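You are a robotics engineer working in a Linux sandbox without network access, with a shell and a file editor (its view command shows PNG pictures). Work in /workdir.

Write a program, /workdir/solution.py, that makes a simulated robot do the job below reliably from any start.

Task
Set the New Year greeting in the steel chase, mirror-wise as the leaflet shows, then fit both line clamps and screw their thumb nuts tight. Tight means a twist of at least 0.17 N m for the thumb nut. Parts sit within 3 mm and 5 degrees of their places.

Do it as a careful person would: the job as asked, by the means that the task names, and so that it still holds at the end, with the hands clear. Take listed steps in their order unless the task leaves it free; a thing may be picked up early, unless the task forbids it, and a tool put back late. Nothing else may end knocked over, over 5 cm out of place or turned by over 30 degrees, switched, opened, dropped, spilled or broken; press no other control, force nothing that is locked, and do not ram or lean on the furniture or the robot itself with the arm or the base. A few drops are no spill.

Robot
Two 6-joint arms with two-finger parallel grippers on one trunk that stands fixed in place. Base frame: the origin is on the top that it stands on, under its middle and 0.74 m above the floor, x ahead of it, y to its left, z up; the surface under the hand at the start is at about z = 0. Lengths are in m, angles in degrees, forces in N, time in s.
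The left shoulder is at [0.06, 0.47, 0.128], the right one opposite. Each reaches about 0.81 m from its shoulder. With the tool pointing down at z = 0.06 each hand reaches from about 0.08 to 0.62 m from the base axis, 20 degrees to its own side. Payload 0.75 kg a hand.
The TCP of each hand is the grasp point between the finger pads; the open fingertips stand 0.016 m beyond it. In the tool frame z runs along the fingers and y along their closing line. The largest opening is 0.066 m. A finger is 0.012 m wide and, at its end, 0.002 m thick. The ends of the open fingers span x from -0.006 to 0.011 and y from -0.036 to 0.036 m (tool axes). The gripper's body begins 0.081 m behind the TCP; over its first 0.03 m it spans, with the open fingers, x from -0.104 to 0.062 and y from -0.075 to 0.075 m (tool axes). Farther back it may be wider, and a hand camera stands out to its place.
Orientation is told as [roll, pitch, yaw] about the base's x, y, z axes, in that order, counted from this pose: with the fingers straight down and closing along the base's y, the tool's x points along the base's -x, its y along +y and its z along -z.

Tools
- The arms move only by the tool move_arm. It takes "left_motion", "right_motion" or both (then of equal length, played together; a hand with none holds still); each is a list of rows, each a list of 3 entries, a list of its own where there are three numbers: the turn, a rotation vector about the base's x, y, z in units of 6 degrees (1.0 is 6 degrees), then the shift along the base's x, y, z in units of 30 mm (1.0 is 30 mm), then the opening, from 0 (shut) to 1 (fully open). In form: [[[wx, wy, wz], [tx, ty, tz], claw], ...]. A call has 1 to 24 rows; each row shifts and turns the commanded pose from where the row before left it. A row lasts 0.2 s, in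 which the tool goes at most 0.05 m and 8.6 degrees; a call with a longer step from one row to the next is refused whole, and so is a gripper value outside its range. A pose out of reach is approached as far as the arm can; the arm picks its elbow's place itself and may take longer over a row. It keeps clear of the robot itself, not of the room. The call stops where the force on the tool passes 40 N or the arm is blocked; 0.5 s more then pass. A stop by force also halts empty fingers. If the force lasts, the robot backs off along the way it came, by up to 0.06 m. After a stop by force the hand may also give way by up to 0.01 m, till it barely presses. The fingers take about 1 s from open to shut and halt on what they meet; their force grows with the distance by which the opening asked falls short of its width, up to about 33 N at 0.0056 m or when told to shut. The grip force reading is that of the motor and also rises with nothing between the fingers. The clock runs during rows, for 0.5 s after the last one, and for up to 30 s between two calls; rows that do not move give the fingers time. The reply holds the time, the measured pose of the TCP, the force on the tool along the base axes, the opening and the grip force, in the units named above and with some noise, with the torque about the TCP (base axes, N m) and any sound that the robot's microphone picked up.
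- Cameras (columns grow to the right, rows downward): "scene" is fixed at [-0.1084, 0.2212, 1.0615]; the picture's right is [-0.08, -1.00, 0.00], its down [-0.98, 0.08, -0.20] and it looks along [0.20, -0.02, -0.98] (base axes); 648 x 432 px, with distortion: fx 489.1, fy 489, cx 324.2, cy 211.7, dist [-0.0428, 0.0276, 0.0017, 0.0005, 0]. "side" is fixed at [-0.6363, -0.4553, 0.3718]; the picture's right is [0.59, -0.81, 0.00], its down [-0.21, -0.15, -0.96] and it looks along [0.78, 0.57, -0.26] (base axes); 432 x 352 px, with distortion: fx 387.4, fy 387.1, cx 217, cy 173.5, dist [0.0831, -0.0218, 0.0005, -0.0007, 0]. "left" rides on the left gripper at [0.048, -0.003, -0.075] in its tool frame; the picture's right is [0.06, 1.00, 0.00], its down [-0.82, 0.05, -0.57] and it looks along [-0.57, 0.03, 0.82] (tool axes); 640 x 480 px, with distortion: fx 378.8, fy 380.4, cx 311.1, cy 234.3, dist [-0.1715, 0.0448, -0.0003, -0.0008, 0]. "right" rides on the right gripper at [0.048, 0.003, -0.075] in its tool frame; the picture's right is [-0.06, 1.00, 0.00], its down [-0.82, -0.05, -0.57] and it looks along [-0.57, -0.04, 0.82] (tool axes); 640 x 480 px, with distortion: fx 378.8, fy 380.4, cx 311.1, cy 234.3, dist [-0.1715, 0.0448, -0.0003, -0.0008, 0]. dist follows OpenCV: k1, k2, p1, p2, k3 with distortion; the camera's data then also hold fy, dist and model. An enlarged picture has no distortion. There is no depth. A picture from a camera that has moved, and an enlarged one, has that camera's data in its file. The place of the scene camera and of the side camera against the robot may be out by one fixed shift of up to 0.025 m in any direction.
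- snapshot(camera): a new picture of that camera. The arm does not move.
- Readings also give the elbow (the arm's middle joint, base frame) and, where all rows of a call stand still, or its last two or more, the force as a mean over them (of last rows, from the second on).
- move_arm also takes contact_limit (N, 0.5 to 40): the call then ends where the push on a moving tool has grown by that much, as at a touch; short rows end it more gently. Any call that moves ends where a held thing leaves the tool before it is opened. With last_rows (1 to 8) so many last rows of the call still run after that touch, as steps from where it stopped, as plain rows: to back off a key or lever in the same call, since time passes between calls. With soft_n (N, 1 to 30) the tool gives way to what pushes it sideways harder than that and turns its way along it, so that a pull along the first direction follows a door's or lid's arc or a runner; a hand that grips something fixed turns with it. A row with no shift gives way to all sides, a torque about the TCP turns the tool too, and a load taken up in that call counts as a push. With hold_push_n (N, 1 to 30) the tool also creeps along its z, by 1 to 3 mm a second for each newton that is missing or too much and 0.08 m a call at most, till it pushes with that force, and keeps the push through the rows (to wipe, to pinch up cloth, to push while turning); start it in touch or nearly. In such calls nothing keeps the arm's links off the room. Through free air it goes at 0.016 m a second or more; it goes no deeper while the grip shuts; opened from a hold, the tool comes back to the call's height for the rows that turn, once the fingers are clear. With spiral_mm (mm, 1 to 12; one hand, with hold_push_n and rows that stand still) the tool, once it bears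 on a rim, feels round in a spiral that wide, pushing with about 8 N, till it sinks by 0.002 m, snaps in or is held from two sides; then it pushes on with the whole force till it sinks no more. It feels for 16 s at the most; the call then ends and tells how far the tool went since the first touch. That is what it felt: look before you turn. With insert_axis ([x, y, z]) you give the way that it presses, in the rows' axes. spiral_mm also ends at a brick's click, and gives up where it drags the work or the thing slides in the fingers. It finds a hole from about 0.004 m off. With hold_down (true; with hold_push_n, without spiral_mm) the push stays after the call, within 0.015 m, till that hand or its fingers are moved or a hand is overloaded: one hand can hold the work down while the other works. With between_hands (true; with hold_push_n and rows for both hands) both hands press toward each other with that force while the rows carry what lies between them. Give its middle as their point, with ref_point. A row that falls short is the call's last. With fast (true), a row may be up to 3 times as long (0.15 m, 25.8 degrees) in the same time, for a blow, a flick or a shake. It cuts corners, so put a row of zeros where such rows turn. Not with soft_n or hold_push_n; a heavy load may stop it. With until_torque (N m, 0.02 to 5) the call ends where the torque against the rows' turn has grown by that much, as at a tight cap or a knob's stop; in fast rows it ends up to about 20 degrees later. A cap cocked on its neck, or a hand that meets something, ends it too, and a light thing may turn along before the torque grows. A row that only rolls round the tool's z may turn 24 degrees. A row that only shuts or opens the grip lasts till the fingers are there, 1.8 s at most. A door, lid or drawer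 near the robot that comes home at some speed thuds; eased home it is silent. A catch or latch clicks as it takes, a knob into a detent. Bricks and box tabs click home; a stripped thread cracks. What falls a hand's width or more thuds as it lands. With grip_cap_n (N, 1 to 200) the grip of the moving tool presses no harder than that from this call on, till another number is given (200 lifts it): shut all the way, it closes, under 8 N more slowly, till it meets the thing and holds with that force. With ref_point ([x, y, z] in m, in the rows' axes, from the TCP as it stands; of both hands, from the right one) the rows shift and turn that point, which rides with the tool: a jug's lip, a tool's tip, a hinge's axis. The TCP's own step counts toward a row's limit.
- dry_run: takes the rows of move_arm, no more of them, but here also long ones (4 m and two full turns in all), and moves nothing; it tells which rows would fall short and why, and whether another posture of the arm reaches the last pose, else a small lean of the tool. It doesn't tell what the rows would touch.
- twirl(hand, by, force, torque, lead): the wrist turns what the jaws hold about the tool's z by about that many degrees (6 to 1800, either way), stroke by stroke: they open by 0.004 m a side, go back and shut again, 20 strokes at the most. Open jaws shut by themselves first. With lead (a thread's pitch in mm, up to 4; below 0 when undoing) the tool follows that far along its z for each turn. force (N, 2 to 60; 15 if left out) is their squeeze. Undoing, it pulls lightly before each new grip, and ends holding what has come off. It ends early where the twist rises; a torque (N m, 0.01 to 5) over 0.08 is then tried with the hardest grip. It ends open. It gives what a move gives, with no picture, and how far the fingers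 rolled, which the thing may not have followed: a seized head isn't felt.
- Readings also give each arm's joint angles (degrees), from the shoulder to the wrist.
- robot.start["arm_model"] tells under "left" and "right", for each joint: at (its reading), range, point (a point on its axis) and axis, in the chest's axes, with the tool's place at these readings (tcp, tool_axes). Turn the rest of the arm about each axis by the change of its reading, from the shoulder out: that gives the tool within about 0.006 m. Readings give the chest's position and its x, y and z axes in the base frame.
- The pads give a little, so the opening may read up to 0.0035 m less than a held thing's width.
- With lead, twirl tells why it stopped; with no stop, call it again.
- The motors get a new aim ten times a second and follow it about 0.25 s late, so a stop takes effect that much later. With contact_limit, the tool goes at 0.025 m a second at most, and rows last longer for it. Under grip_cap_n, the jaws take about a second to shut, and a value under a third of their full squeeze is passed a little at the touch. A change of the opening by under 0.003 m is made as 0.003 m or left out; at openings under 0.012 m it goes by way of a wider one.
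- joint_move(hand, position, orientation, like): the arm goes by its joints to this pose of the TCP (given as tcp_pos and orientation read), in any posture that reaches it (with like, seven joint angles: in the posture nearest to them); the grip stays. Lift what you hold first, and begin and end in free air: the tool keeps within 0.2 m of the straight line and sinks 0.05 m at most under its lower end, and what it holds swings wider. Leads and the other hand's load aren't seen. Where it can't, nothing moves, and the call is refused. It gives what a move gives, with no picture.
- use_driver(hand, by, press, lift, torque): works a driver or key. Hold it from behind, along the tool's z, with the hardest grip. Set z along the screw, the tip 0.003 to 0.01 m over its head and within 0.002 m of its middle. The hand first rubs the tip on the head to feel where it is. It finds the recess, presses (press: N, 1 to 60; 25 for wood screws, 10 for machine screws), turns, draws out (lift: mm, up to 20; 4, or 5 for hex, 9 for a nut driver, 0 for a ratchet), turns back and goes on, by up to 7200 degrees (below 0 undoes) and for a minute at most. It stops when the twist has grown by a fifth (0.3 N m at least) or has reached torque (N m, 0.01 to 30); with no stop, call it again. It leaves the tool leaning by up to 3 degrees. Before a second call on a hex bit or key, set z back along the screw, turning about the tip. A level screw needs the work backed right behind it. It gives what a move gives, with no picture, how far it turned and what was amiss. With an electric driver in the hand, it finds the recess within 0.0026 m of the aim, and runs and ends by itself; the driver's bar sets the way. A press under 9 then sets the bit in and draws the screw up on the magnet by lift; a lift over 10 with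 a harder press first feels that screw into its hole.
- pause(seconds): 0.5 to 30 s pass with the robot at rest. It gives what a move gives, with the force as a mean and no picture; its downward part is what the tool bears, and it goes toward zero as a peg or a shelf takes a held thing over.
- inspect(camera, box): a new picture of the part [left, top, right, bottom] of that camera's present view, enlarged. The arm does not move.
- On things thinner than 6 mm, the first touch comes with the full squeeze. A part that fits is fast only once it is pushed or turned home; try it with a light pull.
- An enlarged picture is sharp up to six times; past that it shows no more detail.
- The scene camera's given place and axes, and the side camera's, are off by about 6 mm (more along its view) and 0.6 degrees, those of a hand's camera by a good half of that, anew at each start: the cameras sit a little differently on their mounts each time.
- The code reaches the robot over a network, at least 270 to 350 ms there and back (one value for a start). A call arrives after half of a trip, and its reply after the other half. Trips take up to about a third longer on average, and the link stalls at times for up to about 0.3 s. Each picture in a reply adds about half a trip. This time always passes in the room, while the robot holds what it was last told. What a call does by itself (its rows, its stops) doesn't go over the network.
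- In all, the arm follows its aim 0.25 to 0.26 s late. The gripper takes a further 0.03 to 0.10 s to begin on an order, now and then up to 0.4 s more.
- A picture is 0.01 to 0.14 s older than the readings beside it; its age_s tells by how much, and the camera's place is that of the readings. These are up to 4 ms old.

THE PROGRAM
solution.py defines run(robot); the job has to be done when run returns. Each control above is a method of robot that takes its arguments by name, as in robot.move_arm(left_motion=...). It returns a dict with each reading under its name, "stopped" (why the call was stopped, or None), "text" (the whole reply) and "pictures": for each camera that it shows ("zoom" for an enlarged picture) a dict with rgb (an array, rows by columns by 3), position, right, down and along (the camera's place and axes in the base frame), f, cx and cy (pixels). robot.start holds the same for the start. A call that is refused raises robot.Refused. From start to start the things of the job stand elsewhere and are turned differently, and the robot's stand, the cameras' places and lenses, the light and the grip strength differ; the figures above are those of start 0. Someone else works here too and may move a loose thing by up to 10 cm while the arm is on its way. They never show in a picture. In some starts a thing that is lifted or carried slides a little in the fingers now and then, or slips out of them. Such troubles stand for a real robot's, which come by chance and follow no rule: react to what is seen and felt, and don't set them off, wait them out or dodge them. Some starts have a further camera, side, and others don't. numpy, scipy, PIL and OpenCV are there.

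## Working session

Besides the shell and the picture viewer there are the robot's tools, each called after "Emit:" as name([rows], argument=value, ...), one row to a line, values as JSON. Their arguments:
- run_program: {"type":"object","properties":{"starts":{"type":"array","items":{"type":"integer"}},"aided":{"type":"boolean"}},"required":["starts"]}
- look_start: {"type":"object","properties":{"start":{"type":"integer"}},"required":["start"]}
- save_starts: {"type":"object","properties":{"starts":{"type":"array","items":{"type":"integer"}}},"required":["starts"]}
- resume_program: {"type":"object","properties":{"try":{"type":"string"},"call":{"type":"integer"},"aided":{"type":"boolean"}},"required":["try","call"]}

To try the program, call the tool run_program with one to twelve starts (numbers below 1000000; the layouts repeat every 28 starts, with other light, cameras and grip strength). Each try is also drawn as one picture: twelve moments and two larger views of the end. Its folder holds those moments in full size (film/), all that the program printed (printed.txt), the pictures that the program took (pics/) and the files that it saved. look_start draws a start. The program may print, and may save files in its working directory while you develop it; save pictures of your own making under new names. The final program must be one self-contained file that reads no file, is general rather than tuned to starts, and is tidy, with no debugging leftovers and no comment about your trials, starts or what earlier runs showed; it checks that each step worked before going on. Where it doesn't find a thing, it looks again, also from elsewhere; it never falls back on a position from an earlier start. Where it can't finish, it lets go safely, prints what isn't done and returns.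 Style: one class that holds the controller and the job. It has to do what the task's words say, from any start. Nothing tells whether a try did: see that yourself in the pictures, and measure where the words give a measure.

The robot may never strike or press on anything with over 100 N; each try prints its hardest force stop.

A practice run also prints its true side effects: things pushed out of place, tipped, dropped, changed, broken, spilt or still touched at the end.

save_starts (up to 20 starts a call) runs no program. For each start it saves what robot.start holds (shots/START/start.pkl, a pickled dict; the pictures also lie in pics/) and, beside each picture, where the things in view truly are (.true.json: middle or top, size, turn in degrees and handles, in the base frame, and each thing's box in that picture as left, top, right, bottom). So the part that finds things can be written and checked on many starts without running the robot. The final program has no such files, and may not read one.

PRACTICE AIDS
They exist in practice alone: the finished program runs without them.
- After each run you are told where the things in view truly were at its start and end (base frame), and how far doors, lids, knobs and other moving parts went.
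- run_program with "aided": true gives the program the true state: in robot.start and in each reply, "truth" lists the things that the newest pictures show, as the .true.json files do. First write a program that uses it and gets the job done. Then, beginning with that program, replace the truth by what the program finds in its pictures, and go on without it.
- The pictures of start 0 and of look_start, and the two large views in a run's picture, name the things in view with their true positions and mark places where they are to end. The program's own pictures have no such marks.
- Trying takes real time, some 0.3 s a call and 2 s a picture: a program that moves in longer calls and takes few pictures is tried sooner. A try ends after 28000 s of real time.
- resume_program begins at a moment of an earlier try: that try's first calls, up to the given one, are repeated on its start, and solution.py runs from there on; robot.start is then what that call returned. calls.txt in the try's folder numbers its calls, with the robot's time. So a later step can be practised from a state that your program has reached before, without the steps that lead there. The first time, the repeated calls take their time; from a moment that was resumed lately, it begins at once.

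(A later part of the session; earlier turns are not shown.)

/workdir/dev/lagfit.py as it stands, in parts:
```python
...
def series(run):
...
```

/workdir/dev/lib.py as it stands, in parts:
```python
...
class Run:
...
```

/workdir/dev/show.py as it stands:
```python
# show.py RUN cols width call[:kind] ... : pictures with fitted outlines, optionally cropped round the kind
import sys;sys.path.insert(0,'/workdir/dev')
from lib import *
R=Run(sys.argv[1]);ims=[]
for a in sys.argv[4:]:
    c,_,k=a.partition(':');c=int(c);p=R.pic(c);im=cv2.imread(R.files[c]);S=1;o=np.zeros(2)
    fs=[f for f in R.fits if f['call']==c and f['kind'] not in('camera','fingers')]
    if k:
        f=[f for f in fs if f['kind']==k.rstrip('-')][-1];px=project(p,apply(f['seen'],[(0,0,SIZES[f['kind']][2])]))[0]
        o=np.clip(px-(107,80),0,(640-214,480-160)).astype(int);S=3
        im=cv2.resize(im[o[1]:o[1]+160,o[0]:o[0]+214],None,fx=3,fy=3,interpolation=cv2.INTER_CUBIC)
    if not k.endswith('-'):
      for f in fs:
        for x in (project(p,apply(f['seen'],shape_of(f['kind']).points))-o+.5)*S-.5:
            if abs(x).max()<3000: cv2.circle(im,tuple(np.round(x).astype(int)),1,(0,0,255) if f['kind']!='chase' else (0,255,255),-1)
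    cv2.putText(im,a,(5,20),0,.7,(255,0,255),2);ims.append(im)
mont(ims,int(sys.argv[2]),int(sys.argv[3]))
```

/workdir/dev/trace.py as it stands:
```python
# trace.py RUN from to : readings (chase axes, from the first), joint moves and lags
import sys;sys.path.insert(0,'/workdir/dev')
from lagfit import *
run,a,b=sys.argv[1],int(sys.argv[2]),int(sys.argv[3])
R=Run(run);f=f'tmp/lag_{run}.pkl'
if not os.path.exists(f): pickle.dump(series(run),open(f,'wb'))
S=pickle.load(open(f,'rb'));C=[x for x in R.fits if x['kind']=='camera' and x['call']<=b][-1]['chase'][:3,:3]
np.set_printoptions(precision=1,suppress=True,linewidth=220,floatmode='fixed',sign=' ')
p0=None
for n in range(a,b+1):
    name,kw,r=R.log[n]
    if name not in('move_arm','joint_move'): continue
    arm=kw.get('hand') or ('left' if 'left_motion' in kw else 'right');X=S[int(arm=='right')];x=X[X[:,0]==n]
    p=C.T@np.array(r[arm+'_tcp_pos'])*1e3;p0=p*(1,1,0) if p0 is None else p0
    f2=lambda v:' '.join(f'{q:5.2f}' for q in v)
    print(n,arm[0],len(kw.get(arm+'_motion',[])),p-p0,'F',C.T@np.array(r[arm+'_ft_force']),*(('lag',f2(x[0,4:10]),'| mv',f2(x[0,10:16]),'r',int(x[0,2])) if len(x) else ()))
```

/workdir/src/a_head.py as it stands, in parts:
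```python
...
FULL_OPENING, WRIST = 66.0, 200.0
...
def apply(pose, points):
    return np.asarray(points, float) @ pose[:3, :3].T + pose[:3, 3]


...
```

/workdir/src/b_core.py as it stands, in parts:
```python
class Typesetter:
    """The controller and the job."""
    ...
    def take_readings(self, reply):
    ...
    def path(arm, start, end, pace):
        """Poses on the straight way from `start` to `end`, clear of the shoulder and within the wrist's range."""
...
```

```bash
cd /workdir; cat runs/020_start1/notes.txt | sed 's/  */ /g'
```

```text
jump p [-0.10 -3.00 33.70] lag [ 0.20 -0.29 -0.78 -0.11 0.05 -0.09] mv [ 9.00 9.00 -9.00 0.07 9.00 9.00]
pause p [-0.20 -2.80 33.60] lag [ 0.18 -0.32 -0.75 -0.11 0.05 -0.11] mv [ 0.02 0.03 -0.03 0.00 -0.00 0.02]
pause p [-0.20 -2.80 33.70] lag [ 0.18 -0.32 -0.74 -0.11 0.03 -0.11] mv [-0.00 -0.00 -0.02 -0.00 0.02 0.00]
pause p [-0.20 -2.80 33.70] lag [ 0.18 -0.32 -0.74 -0.11 0.03 -0.11] mv [ 0.00 0.00 -0.00 -0.00 0.00 -0.00]
pause p [-0.20 -2.80 33.70] lag [ 0.18 -0.32 -0.74 -0.11 0.03 -0.11] mv [ 0.00 0.00 -0.00 -0.00 0.00 -0.00]
pre p [ 0.40 0.10 13.60] lag [ 0.08 -0.31 0.20 -0.09 -0.19 -0.00] mv [ 0.10 0.72 2.79 -0.02 -4.23 -0.11]
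down 10 p [ 0.30 0.20 0.20] lag [ 0.06 -0.26 0.44 -0.09 -0.48 0.08] mv [ 0.02 0.54 1.78 0.00 -2.32 -0.09]
pre p [ 0.30 -0.30 9.40] lag [ 0.07 -0.81 0.16 -0.05 -0.28 0.18] mv [-0.01 0.05 -1.85 -0.04 2.44 -0.10]
down 10 p [-0.30 -1.00 -3.50] lag [ 0.07 -0.30 -0.22 -0.13 0.00 0.10] mv [-0.00 0.08 2.39 0.08 -2.89 0.08]
pre p [ 0.00 -0.70 8.10] lag [ 0.08 -0.82 -0.09 -0.11 -0.12 0.11] mv [-0.01 0.03 -2.29 -0.02 2.76 -0.01]
down 10 p [ 0.30 0.10 -1.50] lag [ 0.07 -0.31 0.18 -0.09 -0.18 0.09] mv [ 0.02 0.06 1.77 -0.02 -2.56 0.02]
pre p [ 0.20 -0.10 10.00] lag [ 0.05 -0.82 0.28 -0.05 -0.41 0.06] mv [ 0.02 0.02 -2.25 -0.04 2.87 0.03]
down 3 p [ 0.20 0.40 -2.20] lag [ 0.04 -0.38 0.16 -0.09 -0.08 0.06] mv [ 0.01 0.15 2.14 0.04 -2.93 -0.00]
pre p [ 0.40 1.00 9.70] lag [ 0.03 -0.95 0.43 -0.08 -0.28 0.04] mv [ 0.02 0.08 -2.42 -0.02 2.84 0.02]
down 3 p [ 0.40 0.70 -2.10] lag [ 0.05 -0.45 0.28 -0.09 -0.14 0.07] mv [-0.02 0.08 2.17 0.02 -2.75 -0.03]
pre p [-0.70 -1.20 5.90] lag [ 0.04 -1.01 -0.24 -0.12 -0.14 0.06] mv [ 0.01 0.03 -1.59 0.03 2.63 0.01]
down 3 p [ 0.10 0.00 -2.90] lag [ 0.07 -0.48 0.18 -0.13 -0.22 0.09] mv [-0.03 0.05 1.63 0.01 -2.54 -0.03]
pre p [-0.50 -0.60 6.40] lag [ 0.00 -1.06 -0.06 -0.06 -0.19 0.02] mv [ 0.06 0.05 -1.87 -0.06 2.60 0.07]
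down 1 p [ 0.30 0.70 -1.80] lag [ 0.00 -0.47 0.37 -0.01 -0.26 0.00] mv [-0.00 -0.02 1.62 -0.05 -2.55 0.01]
pre p [-0.30 -0.50 6.90] lag [ 0.03 -0.97 -0.09 -0.08 -0.10 0.05] mv [-0.03 -0.01 -1.66 0.07 2.47 -0.04]
down 1 p [-0.20 0.10 -2.90] lag [ 0.00 -0.42 0.08 -0.07 -0.10 0.02] mv [ 0.03 0.03 1.87 -0.02 -2.62 0.03]
rest p [-0.20 0.10 -2.90] lag [ 0.00 -0.42 0.08 -0.07 -0.10 0.02] mv [-0.00 0.00 -0.00 0.00 0.00 -0.00]
rest p [-0.20 0.10 -2.90] lag [ 0.00 -0.42 0.08 -0.07 -0.10 0.02] mv [-0.00 0.00 -0.00 0.00 0.00 -0.00]
rest p [-0.20 0.10 -2.90] lag [ 0.00 -0.42 0.08 -0.07 -0.10 0.02] mv [-0.00 0.00 -0.00 0.00 0.00 -0.00]
rest p [-0.20 0.10 -2.90] lag [ 0.00 -0.42 0.08 -0.07 -0.10 0.02] mv [-0.00 0.00 -0.00 0.00 0.00 -0.00]
z-1 p [-0.30 -0.50 -4.20] lag [ 0.05 -0.38 -0.05 -0.13 -0.10 0.07] mv [-0.05 -0.00 0.26 0.06 -0.17 -0.06]
z-1 p [ 0.00 0.10 -5.00] lag [ 0.02 -0.44 0.10 -0.07 -0.10 0.04] mv [ 0.02 0.11 -0.01 -0.06 -0.18 0.03]
z-1 p [ 0.00 0.10 -5.00] lag [ 0.02 -0.40 0.23 -0.07 -0.27 0.04] mv [-0.00 0.00 -0.00 0.00 0.00 -0.00]
z-1 p [ 0.20 0.10 -5.90] lag [ 0.05 -0.41 0.27 -0.07 -0.30 0.06] mv [-0.02 0.05 0.09 -0.00 -0.15 -0.02]
z-1 p [-0.30 -0.20 -7.60] lag [ 0.01 -0.35 0.03 -0.07 -0.12 0.02] mv [ 0.04 -0.02 0.36 0.00 -0.34 0.04]
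z-1 p [-0.40 -0.20 -7.80] lag [-0.01 -0.31 0.12 -0.07 -0.26 0.01] mv [ 0.01 0.00 0.04 0.00 -0.04 0.01]
z-1 p [-0.30 0.00 -7.90] lag [-0.03 -0.26 0.22 -0.01 -0.32 -0.03] mv [ 0.02 -0.01 0.03 -0.06 -0.11 0.04]
z-1 p [ 0.20 0.20 -9.40] lag [ 0.05 -0.32 0.22 -0.09 -0.20 0.07] mv [-0.08 0.10 0.13 0.08 -0.29 -0.10]
z-1 p [ -0.30 -0.20 -11.60] lag [ 0.01 -0.36 0.04 -0.07 -0.13 0.02] mv [ 0.05 0.08 0.30 -0.02 -0.25 0.05]
z-1 p [ -0.30 -0.30 -12.00] lag [ 0.01 -0.31 0.09 -0.07 -0.22 0.03] mv [-0.01 0.00 0.08 -0.00 -0.08 -0.01]
y 0.5 p [ -0.10 0.00 -12.20] lag [ 0.04 -0.28 0.00 -0.01 -0.08 0.05] mv [ 0.02 0.02 0.00 -0.06 -0.11 0.03]
y 1.0 p [ -0.30 -0.10 -13.00] lag [ 0.10 -0.28 -0.15 -0.07 -0.01 0.12] mv [-0.01 0.06 0.07 0.06 -0.04 -0.02]
y 1.5 p [ -0.30 -0.40 -14.00] lag [ 0.16 -0.32 -0.29 -0.04 0.03 0.17] mv [-0.01 0.09 0.06 -0.03 -0.01 -0.00]
y 2.0 p [ -0.50 -0.30 -14.00] lag [ 0.18 -0.26 -0.38 -0.04 0.06 0.20] mv [ 0.03 0.00 -0.00 0.00 0.00 0.03]
y 2.5 p [ -1.20 0.40 -14.90] lag [ 0.14 -0.37 -0.39 -0.10 0.10 0.17] mv [ 0.09 0.16 -0.08 0.06 -0.00 0.08]
y 3.0 p [ -1.20 0.40 -14.90] lag [ 0.16 -0.36 -0.41 -0.02 0.05 0.17] mv [ 0.04 0.04 -0.06 -0.08 0.08 0.06]
y 3.5 p [ -1.20 0.40 -14.90] lag [ 0.21 -0.30 -0.50 -0.02 0.08 0.22] mv [-0.00 -0.00 0.00 0.00 -0.00 0.00]
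y 4.0 p [ -1.30 0.30 -16.00] lag [ 0.28 -0.33 -0.67 -0.08 0.20 0.30] mv [-0.02 0.08 0.09 0.06 -0.09 -0.03]
y 3.5 p [ -1.30 0.30 -16.00] lag [ 0.23 -0.39 -0.59 -0.08 0.17 0.25] mv [-0.00 0.00 -0.00 0.00 0.00 0.00]
y 3.0 p [ -1.30 0.30 -16.00] lag [ 0.18 -0.44 -0.50 -0.08 0.14 0.20] mv [-0.00 0.00 -0.00 0.00 0.00 0.00]
y 2.5 p [ -1.30 0.30 -16.00] lag [ 0.13 -0.50 -0.41 -0.08 0.11 0.15] mv [-0.00 0.00 -0.00 0.00 0.00 0.00]
y 2.0 p [ -1.30 0.30 -16.00] lag [ 0.08 -0.55 -0.33 -0.08 0.08 0.10] mv [-0.00 0.00 -0.00 0.00 0.00 0.00]
y 1.5 p [ -1.30 0.30 -16.00] lag [ 0.02 -0.61 -0.24 -0.08 0.05 0.05] mv [-0.00 0.00 -0.00 0.00 0.00 0.00]
y 1.0 p [ -1.30 0.30 -16.00] lag [-0.03 -0.66 -0.15 -0.08 0.01 -0.01] mv [-0.00 0.00 -0.00 0.00 0.00 0.00]
y 0.5 p [ -1.30 0.30 -16.00] lag [-0.08 -0.72 -0.07 -0.08 -0.02 -0.06] mv [-0.00 0.00 -0.00 0.00 0.00 0.00]
y 0.0 p [ -0.80 0.00 -16.10] lag [-0.06 -0.77 -0.01 -0.08 -0.02 -0.04] mv [-0.07 -0.01 0.03 -0.00 -0.02 -0.07]
roll 0.2 p [ -0.80 0.00 -16.10] lag [-0.06 -0.77 -0.01 -0.08 -0.02 0.16] mv [-0.00 0.00 -0.00 0.00 0.00 0.00]
roll 0.4 p [ -0.50 0.10 -16.20] lag [-0.03 -0.81 0.04 -0.08 -0.03 0.19] mv [-0.03 0.05 -0.05 0.00 0.01 0.17]
roll 0.6 p [ -0.50 -0.10 -16.40] lag [-0.05 -0.83 0.02 0.00 -0.06 0.15] mv [ 0.02 0.01 0.02 -0.08 0.03 0.24]
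roll 0.8 p [ -0.50 -0.10 -16.40] lag [-0.05 -0.83 0.02 -0.00 -0.06 0.05] mv [-0.00 -0.00 0.00 0.00 -0.00 0.30]
roll 1.0 p [ -0.50 -0.10 -16.40] lag [-0.05 -0.83 0.02 -0.00 -0.06 0.25] mv [-0.00 -0.00 0.00 0.00 -0.00 -0.00]
roll 1.2 p [ -0.50 -0.10 -16.40] lag [-0.05 -0.83 0.02 -0.01 -0.05 0.06] mv [-0.00 -0.00 0.00 0.01 -0.00 0.40]
roll 1.4 p [ -0.50 -0.10 -16.40] lag [-0.05 -0.83 0.02 -0.01 -0.06 0.16] mv [-0.00 -0.00 0.00 0.00 -0.00 0.10]
roll 1.6 p [ -0.50 -0.10 -16.40] lag [-0.05 -0.83 0.02 -0.02 -0.05 0.06] mv [-0.00 -0.00 0.00 0.00 -0.00 0.30]
roll 1.4 p [ -0.50 -0.10 -16.40] lag [-0.04 -0.83 0.02 -0.02 -0.05 -0.14] mv [-0.00 -0.00 0.00 0.00 -0.00 0.00]
roll 1.2 p [ -0.60 -0.20 -16.50] lag [-0.02 -0.86 0.05 -0.08 -0.13 -0.30] mv [-0.02 0.03 -0.03 0.06 0.08 -0.03]
roll 1.0 p [ -0.60 -0.30 -16.60] lag [-0.02 -0.85 0.01 -0.07 -0.11 -0.10] mv [-0.00 -0.01 0.04 -0.01 -0.03 -0.40]
roll 0.8 p [ -0.60 -0.30 -16.60] lag [-0.02 -0.85 0.01 -0.07 -0.11 -0.30] mv [ 0.00 0.00 -0.00 -0.00 0.00 0.00]
roll 0.6 p [ -0.60 -0.30 -16.60] lag [-0.02 -0.85 0.01 -0.07 -0.11 -0.11] mv [ 0.00 0.00 -0.00 -0.01 0.00 -0.40]
roll 0.4 p [ -0.60 -0.30 -16.60] lag [-0.02 -0.85 0.01 -0.07 -0.11 -0.30] mv [-0.00 -0.00 0.00 0.00 -0.00 0.00]
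roll 0.2 p [ -0.60 -0.30 -16.60] lag [-0.03 -0.85 0.01 -0.06 -0.11 -0.21] mv [ 0.00 0.00 -0.00 -0.01 0.00 -0.30]
roll 0.0 p [ -0.60 -0.30 -16.60] lag [-0.03 -0.85 0.01 -0.06 -0.11 -0.41] mv [-0.00 0.00 -0.00 0.00 0.00 -0.00]
```

```bash
cd /workdir; python dev/trace.py 019_start1 419 448 | cut -c1-150; grep -h "sunk" runs/019_start*/notes.txt | awk '$0 ~ /\[ *-?7[0-9]\./' | sed 's/  */ /g' | cut -c1-130
```

```text
419 r 1 [  0.0   0.0  52.1] F [-5.0 -0.3  3.0] lag -0.01 -0.80  0.47 -0.24 -0.67  0.21 | mv -0.04  0.12  1.22  0.13 -1.55  0.10 r 565
420 r 4 [  0.5   0.7  44.0] F [-3.3 -0.6  3.6] lag -0.02 -0.35  0.08  0.09 -0.42 -0.04 | mv  0.10  0.19  1.39 -0.65 -2.02  0.53 r 565
422 r 5 [-0.7  0.5 36.4] F [ 0.4 -0.6  7.6] lag -0.04  0.01  0.53 -0.05 -1.07  0.17 | mv  0.01  0.64  0.46 -0.05 -1.40 -0.02 r 566
423 r 2 [-0.8  0.5 36.1] F [-2.1 -0.2 11.2] lag  0.18  0.01  0.46 -0.13 -0.99  0.42 | mv  0.00  0.04 -0.01 -0.00 -0.03  0.01 r 566
424 r 4 [-0.8  0.5 36.0] F [-1.8 -1.2 13.4] lag -0.27 -0.03  0.51  0.05 -0.91 -0.12 | mv  0.00 -0.05  0.13 -0.02 -0.18  0.02 r 566
425 r 5 [-0.8  0.4 36.0] F [ 6.7  3.0  7.4] lag  0.29  0.10  0.27  0.01 -0.79  0.34 | mv  0.06  0.00 -0.01 -0.19  0.02  0.27 r 566
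426 r 6 [-0.8  0.5 36.0] F [-2.5 -2.4 12.7] lag -0.44 -0.07  0.57  0.12 -0.95 -0.32 | mv -0.06 -0.00  0.01  0.19 -0.02 -0.27 r 566
427 r 5 [-0.8  0.5 35.9] F [-1.2  0.8 13.6] lag  0.11  0.15  0.12  0.24 -0.54 -0.66 | mv -0.13 -0.13  0.29  0.47 -0.40 -1.56 r 566
428 r 4 [-0.6  0.2 35.9] F [10.5 -0.7  6.8] lag -0.25  0.20  0.01 -0.16 -0.29  1.08 | mv  0.32 -0.03  0.08 -1.06 -0.02  2.96 r 566
429 r 4 [-0.4  0.3 35.8] F [ 14.1   2.1   5.1] lag  0.09  0.30 -0.20  0.08 -0.21  0.97 | mv  0.10 -0.00  0.02 -0.40  0.03  0.64 r 566
430 r 3 [-0.7  0.4 35.7] F [ 2.9 -0.7 10.9] lag -0.31  0.19 -0.04  0.27 -0.23 -0.98 | mv -0.46 -0.06  0.16  1.63 -0.32 -3.84 r 566
431 r 4 [  6.9   1.1  56.1] F [ 1.2 -1.2 -7.1] lag -0.33 -2.81 -1.17  0.34  0.28 -0.55 | mv  0.03 -0.52 -3.75  0.08  7.89 -0.76 r 558
432 r 1 [  5.8   1.5  58.7] F [ 1.5 -0.1 -5.9] lag  0.05 -2.63 -0.98 -0.12  0.17  0.13 | mv  0.05 -0.04 -0.41 -0.34  0.28  2.05 r 559
433 r 2 [  1.8   0.7  58.9] F [-11.6  -0.8   0.4] lag  0.03 -1.82 -0.04 -0.20 -0.27  0.23 | mv  0.02 -0.01  0.22  0.03 -1.52  0.01 r 563
435 r 1 [  1.6   1.7  51.6] F [-14.6  -2.0  -0.5] lag  0.12 -2.55  0.40 -0.06 -0.69  0.13 | mv -0.04  0.03  1.58 -0.29 -2.38  0.56 r 564
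437 r 1 [  1.4   0.2  46.5] F [-14.6  -1.8  -0.2] lag  0.02 -2.42  0.19  0.22 -0.51 -0.38 | mv  0.15 -0.16  1.54 -0.06 -2.38  0.30 r 564
438 r 5 [ 0.2 -0.5 42.6] F [-9.2 -0.5  2.2] lag -0.08 -1.58  0.19  0.38 -0.62 -0.53 | mv  0.03  0.08  0.84  0.02 -1.72 -0.15 r 565
440 r 5 [ 0.1 -0.3 38.2] F [ 0.3  0.7  5.7] lag -0.13 -0.69  0.34  0.50 -1.30 -0.58 | mv -0.00  0.06  0.91 -0.12 -1.47  0.10 r 565
441 r 2 [ 0.3 -0.1 36.6] F [-3.1 -0.9  4.1] lag -0.15 -0.69 -0.04 -0.08 -0.67 -0.24 | mv -0.21 -0.05  0.47  0.69 -0.69 -0.64 r 565
442 r 4 [ 0.3 -0.1 36.5] F [ 3.4  0.9  2.6] lag  0.28 -0.60 -0.21 -0.18 -0.57  0.04 | mv  0.03  0.01  0.00 -0.09 -0.01  0.28 r 565
443 r 5 [ 0.2 -0.1 36.5] F [-2.7 -1.4  5.0] lag -0.34 -0.75  0.06  0.04 -0.71 -0.59 | mv -0.01  0.02 -0.03  0.05  0.01 -0.13 r 565
444 r 6 [ 0.2 -0.1 36.5] F [ 6.5  3.3  1.4] lag  0.38 -0.59 -0.22 -0.01 -0.58 -0.16 | mv  0.08  0.01 -0.02 -0.29  0.04  0.55 r 565
445 r 5 [-0.0  0.2 35.7] F [-3.8 -0.0  7.5] lag -0.08 -0.82  0.01 -0.14 -0.62 -0.43 | mv -0.39  0.07  0.04  1.32 -0.16 -3.22 r 565
446 r 3 [  0.1   0.5  35.4] F [ 15.9   3.2   0.7] lag  0.31 -0.71 -0.23 -0.16 -0.42  1.31 | mv  0.50  0.10 -0.12 -1.96  0.21  4.21 r 565
447 r 4 [  0.1   0.5  35.4] F [ 4.9  0.7  1.5] lag -0.14 -0.81 -0.05  0.04 -0.53  0.75 | mv -0.00  0.00 -0.00  0.00  0.00 -0.00 r 565
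448 r 4 [-0.1  0.3 35.4] F [-1.5  2.0  6.1] lag  0.20 -0.83  0.01  0.35 -0.74 -1.34 | mv -0.32  0.04 -0.10  1.26  0.08 -2.73 r 565
[420 572s] sunk/1 [-73.4 21.9 22.9 0.5 -0.2 179.9] err [0.4 0.9 2. ] F [-3.3 -0.6 3.6] op 17.4
[430 588s] sunk/9 [ -74.2 21.4 14.7 -1.5 -0. -178.6] err [-0.2 -1.6 6.8] F [ 2.9 -0.7 10.9] op 17.4
[438 597s] sunk/1 [-74.5 20.4 20.8 1.1 -0.1 179.9] err [-0.6 -0.6 -0.1] F [-9.2 -0.5 2.2] op 17.4
[448 613s] sunk/9 [ -74.7 20.8 14. -1.8 -0.5 -179.1] err [-0.6 2. 6.1] F [-1.5 2. 6.1] op 17.4
[460 628s] sunk/5 [ -73.7 21.7 23.9 -0.3 -0.1 -179.9] err [2.5 0.3 2.9] F [14.8 1. -1.3] op 17.4
[470 644s] sunk/9 [ -73.8 21. 13.2 -0.4 -0.8 -179.1] err [ 0. -1.7 5.2] F [-3.4 -1. 2.7] op 17.4
[495 682s] sunk/2 [ -73.1 21.4 20.1 -0.4 -0.3 -180. ] err [-1.3 0.5 -0.9] F [-5.3 -0.2 4.8] op 17.4
[518 708s] sunk/1 [-73.6 21.7 22.7 -0.1 -0.5 179.8] err [0.1 0.6 1.7] F [-3. -0.6 4. ] op 17.4
[528 724s] sunk/9 [ -73.7 20.8 12.5 -0.2 0.2 -179.2] err [0.1 1.9 4.5] F [6.2 1.5 9.6] op 17.4
[536 733s] sunk/1 [-73.7 20.9 18.7 0.5 0.2 179.9] err [ 0.2 -0.1 -2.3] F [-6.6 -1.3 2.5] op 17.4
[594 814s] sunk/20 [ -79.6 22.2 27.2 -2.7 -0.5 -179.9] err [-8.5 -2.4 6.3] F [-15.5 -4.3 10. ] op 17.4
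[621 852s] sunk/20 [ -75.6 15.3 27.4 -2.7 -0. -179.8] err [-4.5 -2. 6.5] F [-15. -2.3 6.6] op 17.4
[491 647s] sunk/2 [-73.7 21.5 19.1 0.6 -0.1 180. ] err [-1.9 0.5 -1.8] F [-4.5 0. 2.1] op 17.3
[493 649s] sunk/1 [-73.3 21.3 10.2 0.1 0.1 179.9] err [0.4 0.3 2.2] F [ 3.1 -1.2 14.8] op 17.3
[535 707s] sunk/20 [ 71.5 -18.3 28.8 0.6 0.7 0.1] err [-5.2 -1.3 7.8] F [-4.8 5. 18.6] op 17.3
[562 744s] sunk/20 [ 73.3 -15.2 29.1 1.3 0.5 -0.1] err [-3.5 1.6 8.1] F [-3.6 4.3 3.1] op 17.3
[579 765s] sunk/10 [ 74.7 -21.5 22.9 0.3 0.1 -0.1] err [1.5 2.7 1.8] F [-1.1 3.5 3.2] op 17.3
[589 781s] sunk/9 [ 73.7 -21. 12.4 0.5 -0. 0.7] err [-0. 1.8 4.4] F [-2.3 5. 12.8] op 17.3
[613 811s] sunk/1 [ 73.9 -21.8 21.2 0.1 0. -0. ] err [ 0.2 -0.8 0.2] F [-2.5 2.4 2.7] op 17.3
[615 814s] sunk/1 [ 73.3 -21.2 11. 0.2 0. -0.1] err [-0.4 -0.2 3. ] F [-1.3 4.4 9.9] op 17.3
[481 689s] sunk/1 [ -73.3 20.9 20.5 0.1 0. -180. ] err [ 0.3 -0.2 -0.5] F [1.1 1.4 2.9] op 17.5
[483 691s] sunk/1 [-73.1 21.8 9.3 -0.2 -0.1 180. ] err [0.5 0.8 1.3] F [1. 1.1 7.8] op 17.5
[525 753s] sunk/20 [ 71.2 -20.1 28.7 -0.1 1.3 0.1] err [-5.4 -2.8 7.7] F [-11.2 -1.8 16.5] op 17.5
[535 765s] sunk/3 [ 74.8 -21.7 25.3 0.2 0.5 -0.2] err [ 0.1 -2.6 4.3] F [ 3.1 -0. 7.3] op 17.5
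[545 781s] sunk/9 [ 72.6 -21.3 11. 0.5 0.7 1.1] err [-0.9 1.6 3. ] F [3.1 1.1 4.7] op 17.5
```

```bash
cd /workdir; python dev/show.py 019_start1 2 640 421 439 432:clamp 461:clamp-; grep -n "spiral" dev/exp*.py | cut -c1-220 | head
```

```text
dev/exp1.py:55:            r=job.play_rows(a,[[[0,0,0],[0,0,0],0]]*3,hold_push_n=8,spiral_mm=3);note(r['text']);state('spiral',th)
dev/exp2.py:59:            r=job.play_rows(a,[[[0,0,0],[0,0,0],0]]*3,hold_push_n=8,spiral_mm=3);note(r['text']);state('spiral',th)
dev/exp3.py:59:            r=job.play_rows(a,[[[0,0,0],[0,0,0],0]]*3,hold_push_n=8,spiral_mm=3);note(r['text']);state('spiral',th)
dev/exp5.py:67:            r=job.play_rows(a,[[[0,0,0],[0,0,0],0]]*3,hold_push_n=8,spiral_mm=3);note(r['text']);state('spiral',th)
dev/exp6.py:59:            r=job.play_rows(a,[[[0,0,0],[0,0,0],0]]*3,hold_push_n=8,spiral_mm=3);note(r['text']);state('spiral',th)
dev/exp7.py:59:            r=job.play_rows(a,[[[0,0,0],[0,0,0],0]]*3,hold_push_n=8,spiral_mm=3);note(r['text']);state('spiral',th)Traceback (most recent call last):
  File "/workdir/dev/show.py", line 6, in <module>
    c,_,k=a.partition(':');c=int(c);p=R.pic(c);im=cv2.imread(R.files[c]);S=1;o=np.zeros(2)
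                                      ~~~~~^^^
  File "/workdir/dev/lib.py", line 16, in pic
    def pic(s,call): return Typesetter.as_picture(load_pic(s.files[call]))
                                                           ~~~~~~~^^^^^^
KeyError: 432
```

```bash
cd /workdir; python dev/show.py 019_start1 2 640 421 439 421:clamp- 461:clamp-
```

```text
(no output)
```

View /workdir/tmp/m.png

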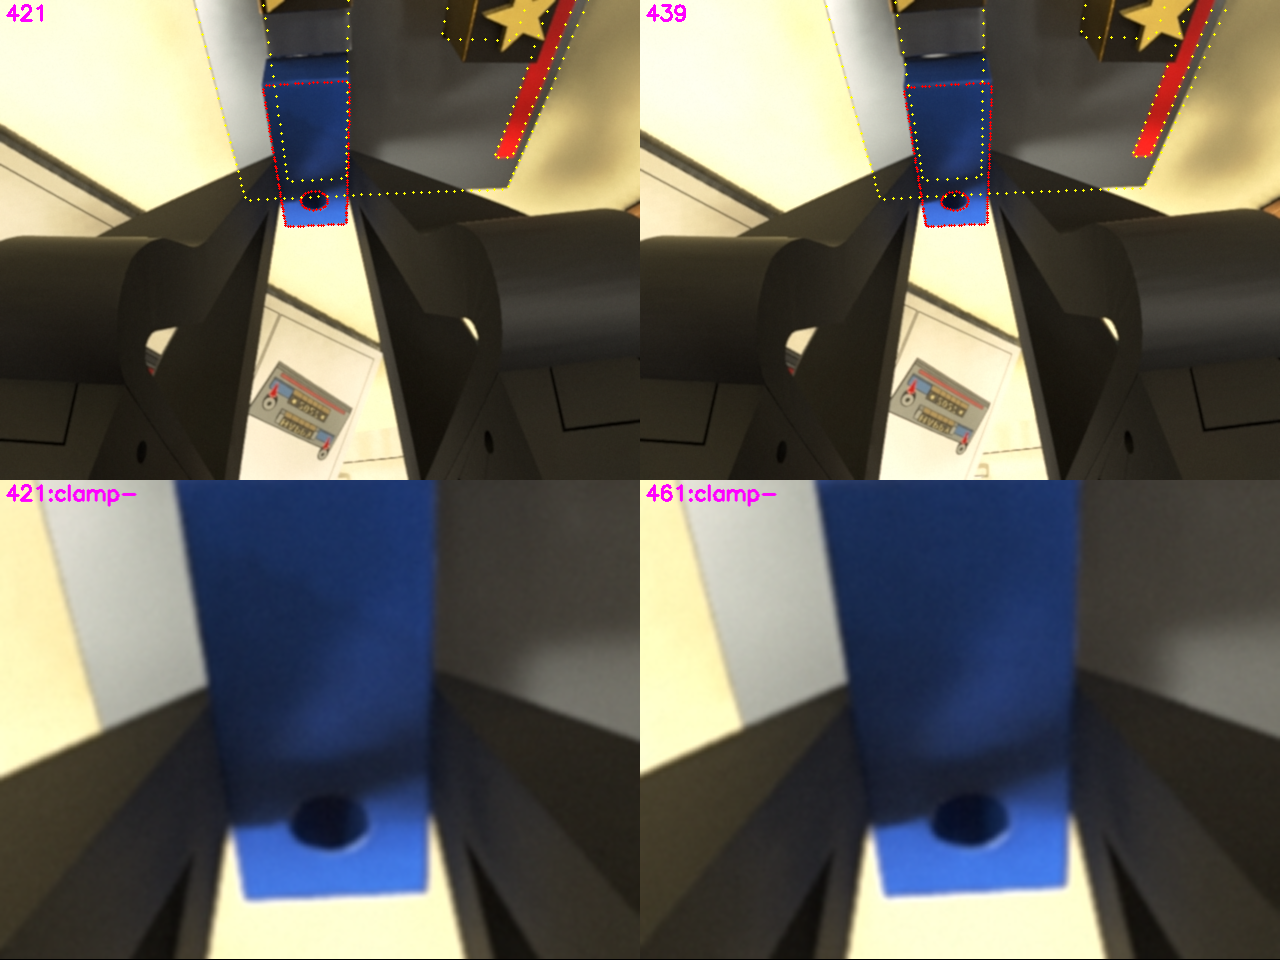

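```bash
cd /workdir; cp -r src tmp/src_v2; cat > dev/lag4.py <<'E'
import sys;sys.path.insert(0,'/workdir/dev')
from lagfit import *
rows=[]
for run in sys.argv[1:]:
    f=f'tmp/lag_{run}.pkl'
    if not os.path.exists(f): pickle.dump(series(run),open(f,'wb'))
    S=pickle.load(open(f,'rb'));R=Run(run)
    job=Typesetter(Record(start=pickle.load(open(f'shots/{int(run.split("start")[1])%28}/start.pkl','rb'))))
    for i in(0,1):
        X=S[i];X=X[(X[:,1]>50)&(X[:,3]>0)&(X[:,3]<8)&(np.abs(X[:,10:16]).max(1)<15)];arm=job.arms[i]
        for x in X:
            job.take_readings(R.log[int(x[0])][2]);w=apply(arm.reading,(0,0,-WRIST))-arm.shoulder
            rows.append(np.r_[x[:24],np.hypot(*w[:2])])
X=np.array(rows)
for j in range(6):
  for name,r in(('tcp',X[:,2]),('wrist',X[:,24])):
    mv=X[:,10+j];m=(np.abs(mv)>(.1 if j in(0,3,5) else .3));u=(r-400)/150;d=np.sign(mv)
    F=np.c_[u*0+1,u,d,d*u][m];y=X[m,4+j];w=np.ones(len(y))
    for _ in range(8):
        c=np.linalg.solve(F.T@(F*w[:,None])+.05*np.eye(4),F.T@(w*y));e=y-F@c;w=1/(1+(e/.3)**2)
    print(f'j{j+1} {name:5s} n{len(y)}',c,f'mad {1.48*np.median(np.abs(e)):.2f} p90 {np.percentile(np.abs(e),90):.2f}')
  F=np.c_[u*0+1,u,X[:,4+j]];c=np.linalg.lstsq(F,X[:,18+j],rcond=None)[0];print('    torque',c,'resid deg',np.std(X[:,18+j]-F@c)/c[2])
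E
python dev/lag4.py 019_start0 019_start1 019_start4 019_start6
```

```text
j1 tcp   n322 [ 0.02 -0.04  0.13  0.03] mad 0.25 p90 0.50
j1 wrist n322 [ 0.02 -0.04  0.13  0.03] mad 0.25 p90 0.50
    torque [-0.01 -0.01 -0.17] resid deg -1.33004526436849
j2 tcp   n403 [-1.22 -0.58  1.03  0.23] mad 0.22 p90 0.44
j2 wrist n403 [-1.22 -0.6   1.02  0.24] mad 0.23 p90 0.44
    torque [-1.13 -0.43 -1.15] resid deg -0.8810105229380781
j3 tcp   n484 [-0.23  0.13  0.39 -0.07] mad 0.28 p90 0.54
j3 wrist n484 [-0.23  0.13  0.4  -0.07] mad 0.28 p90 0.54
    torque [-0.53  0.48 -2.76] resid deg -0.5227447781201845
j4 tcp   n226 [ 0.03  0.03 -0.01  0.03] mad 0.15 p90 0.25
j4 wrist n226 [ 0.02  0.02 -0.01  0.03] mad 0.14 p90 0.25
    torque [-0.01 -0.02  0.01] resid deg 15.654706804055387
j5 tcp   n500 [-0.07 -0.1   0.25 -0.02] mad 0.26 p90 0.49
j5 wrist n500 [-0.06 -0.09  0.26 -0.02] mad 0.27 p90 0.50
    torque [-0.17  0.11 -0.12] resid deg -8.589015700661959
j6 tcp   n419 [-0.01 -0.1   0.07  0.07] mad 0.35 p90 0.57
j6 wrist n419 [-0.01 -0.09  0.07  0.08] mad 0.34 p90 0.57
    torque [-0. -0. -0.] resid deg -108.53658420799393
```

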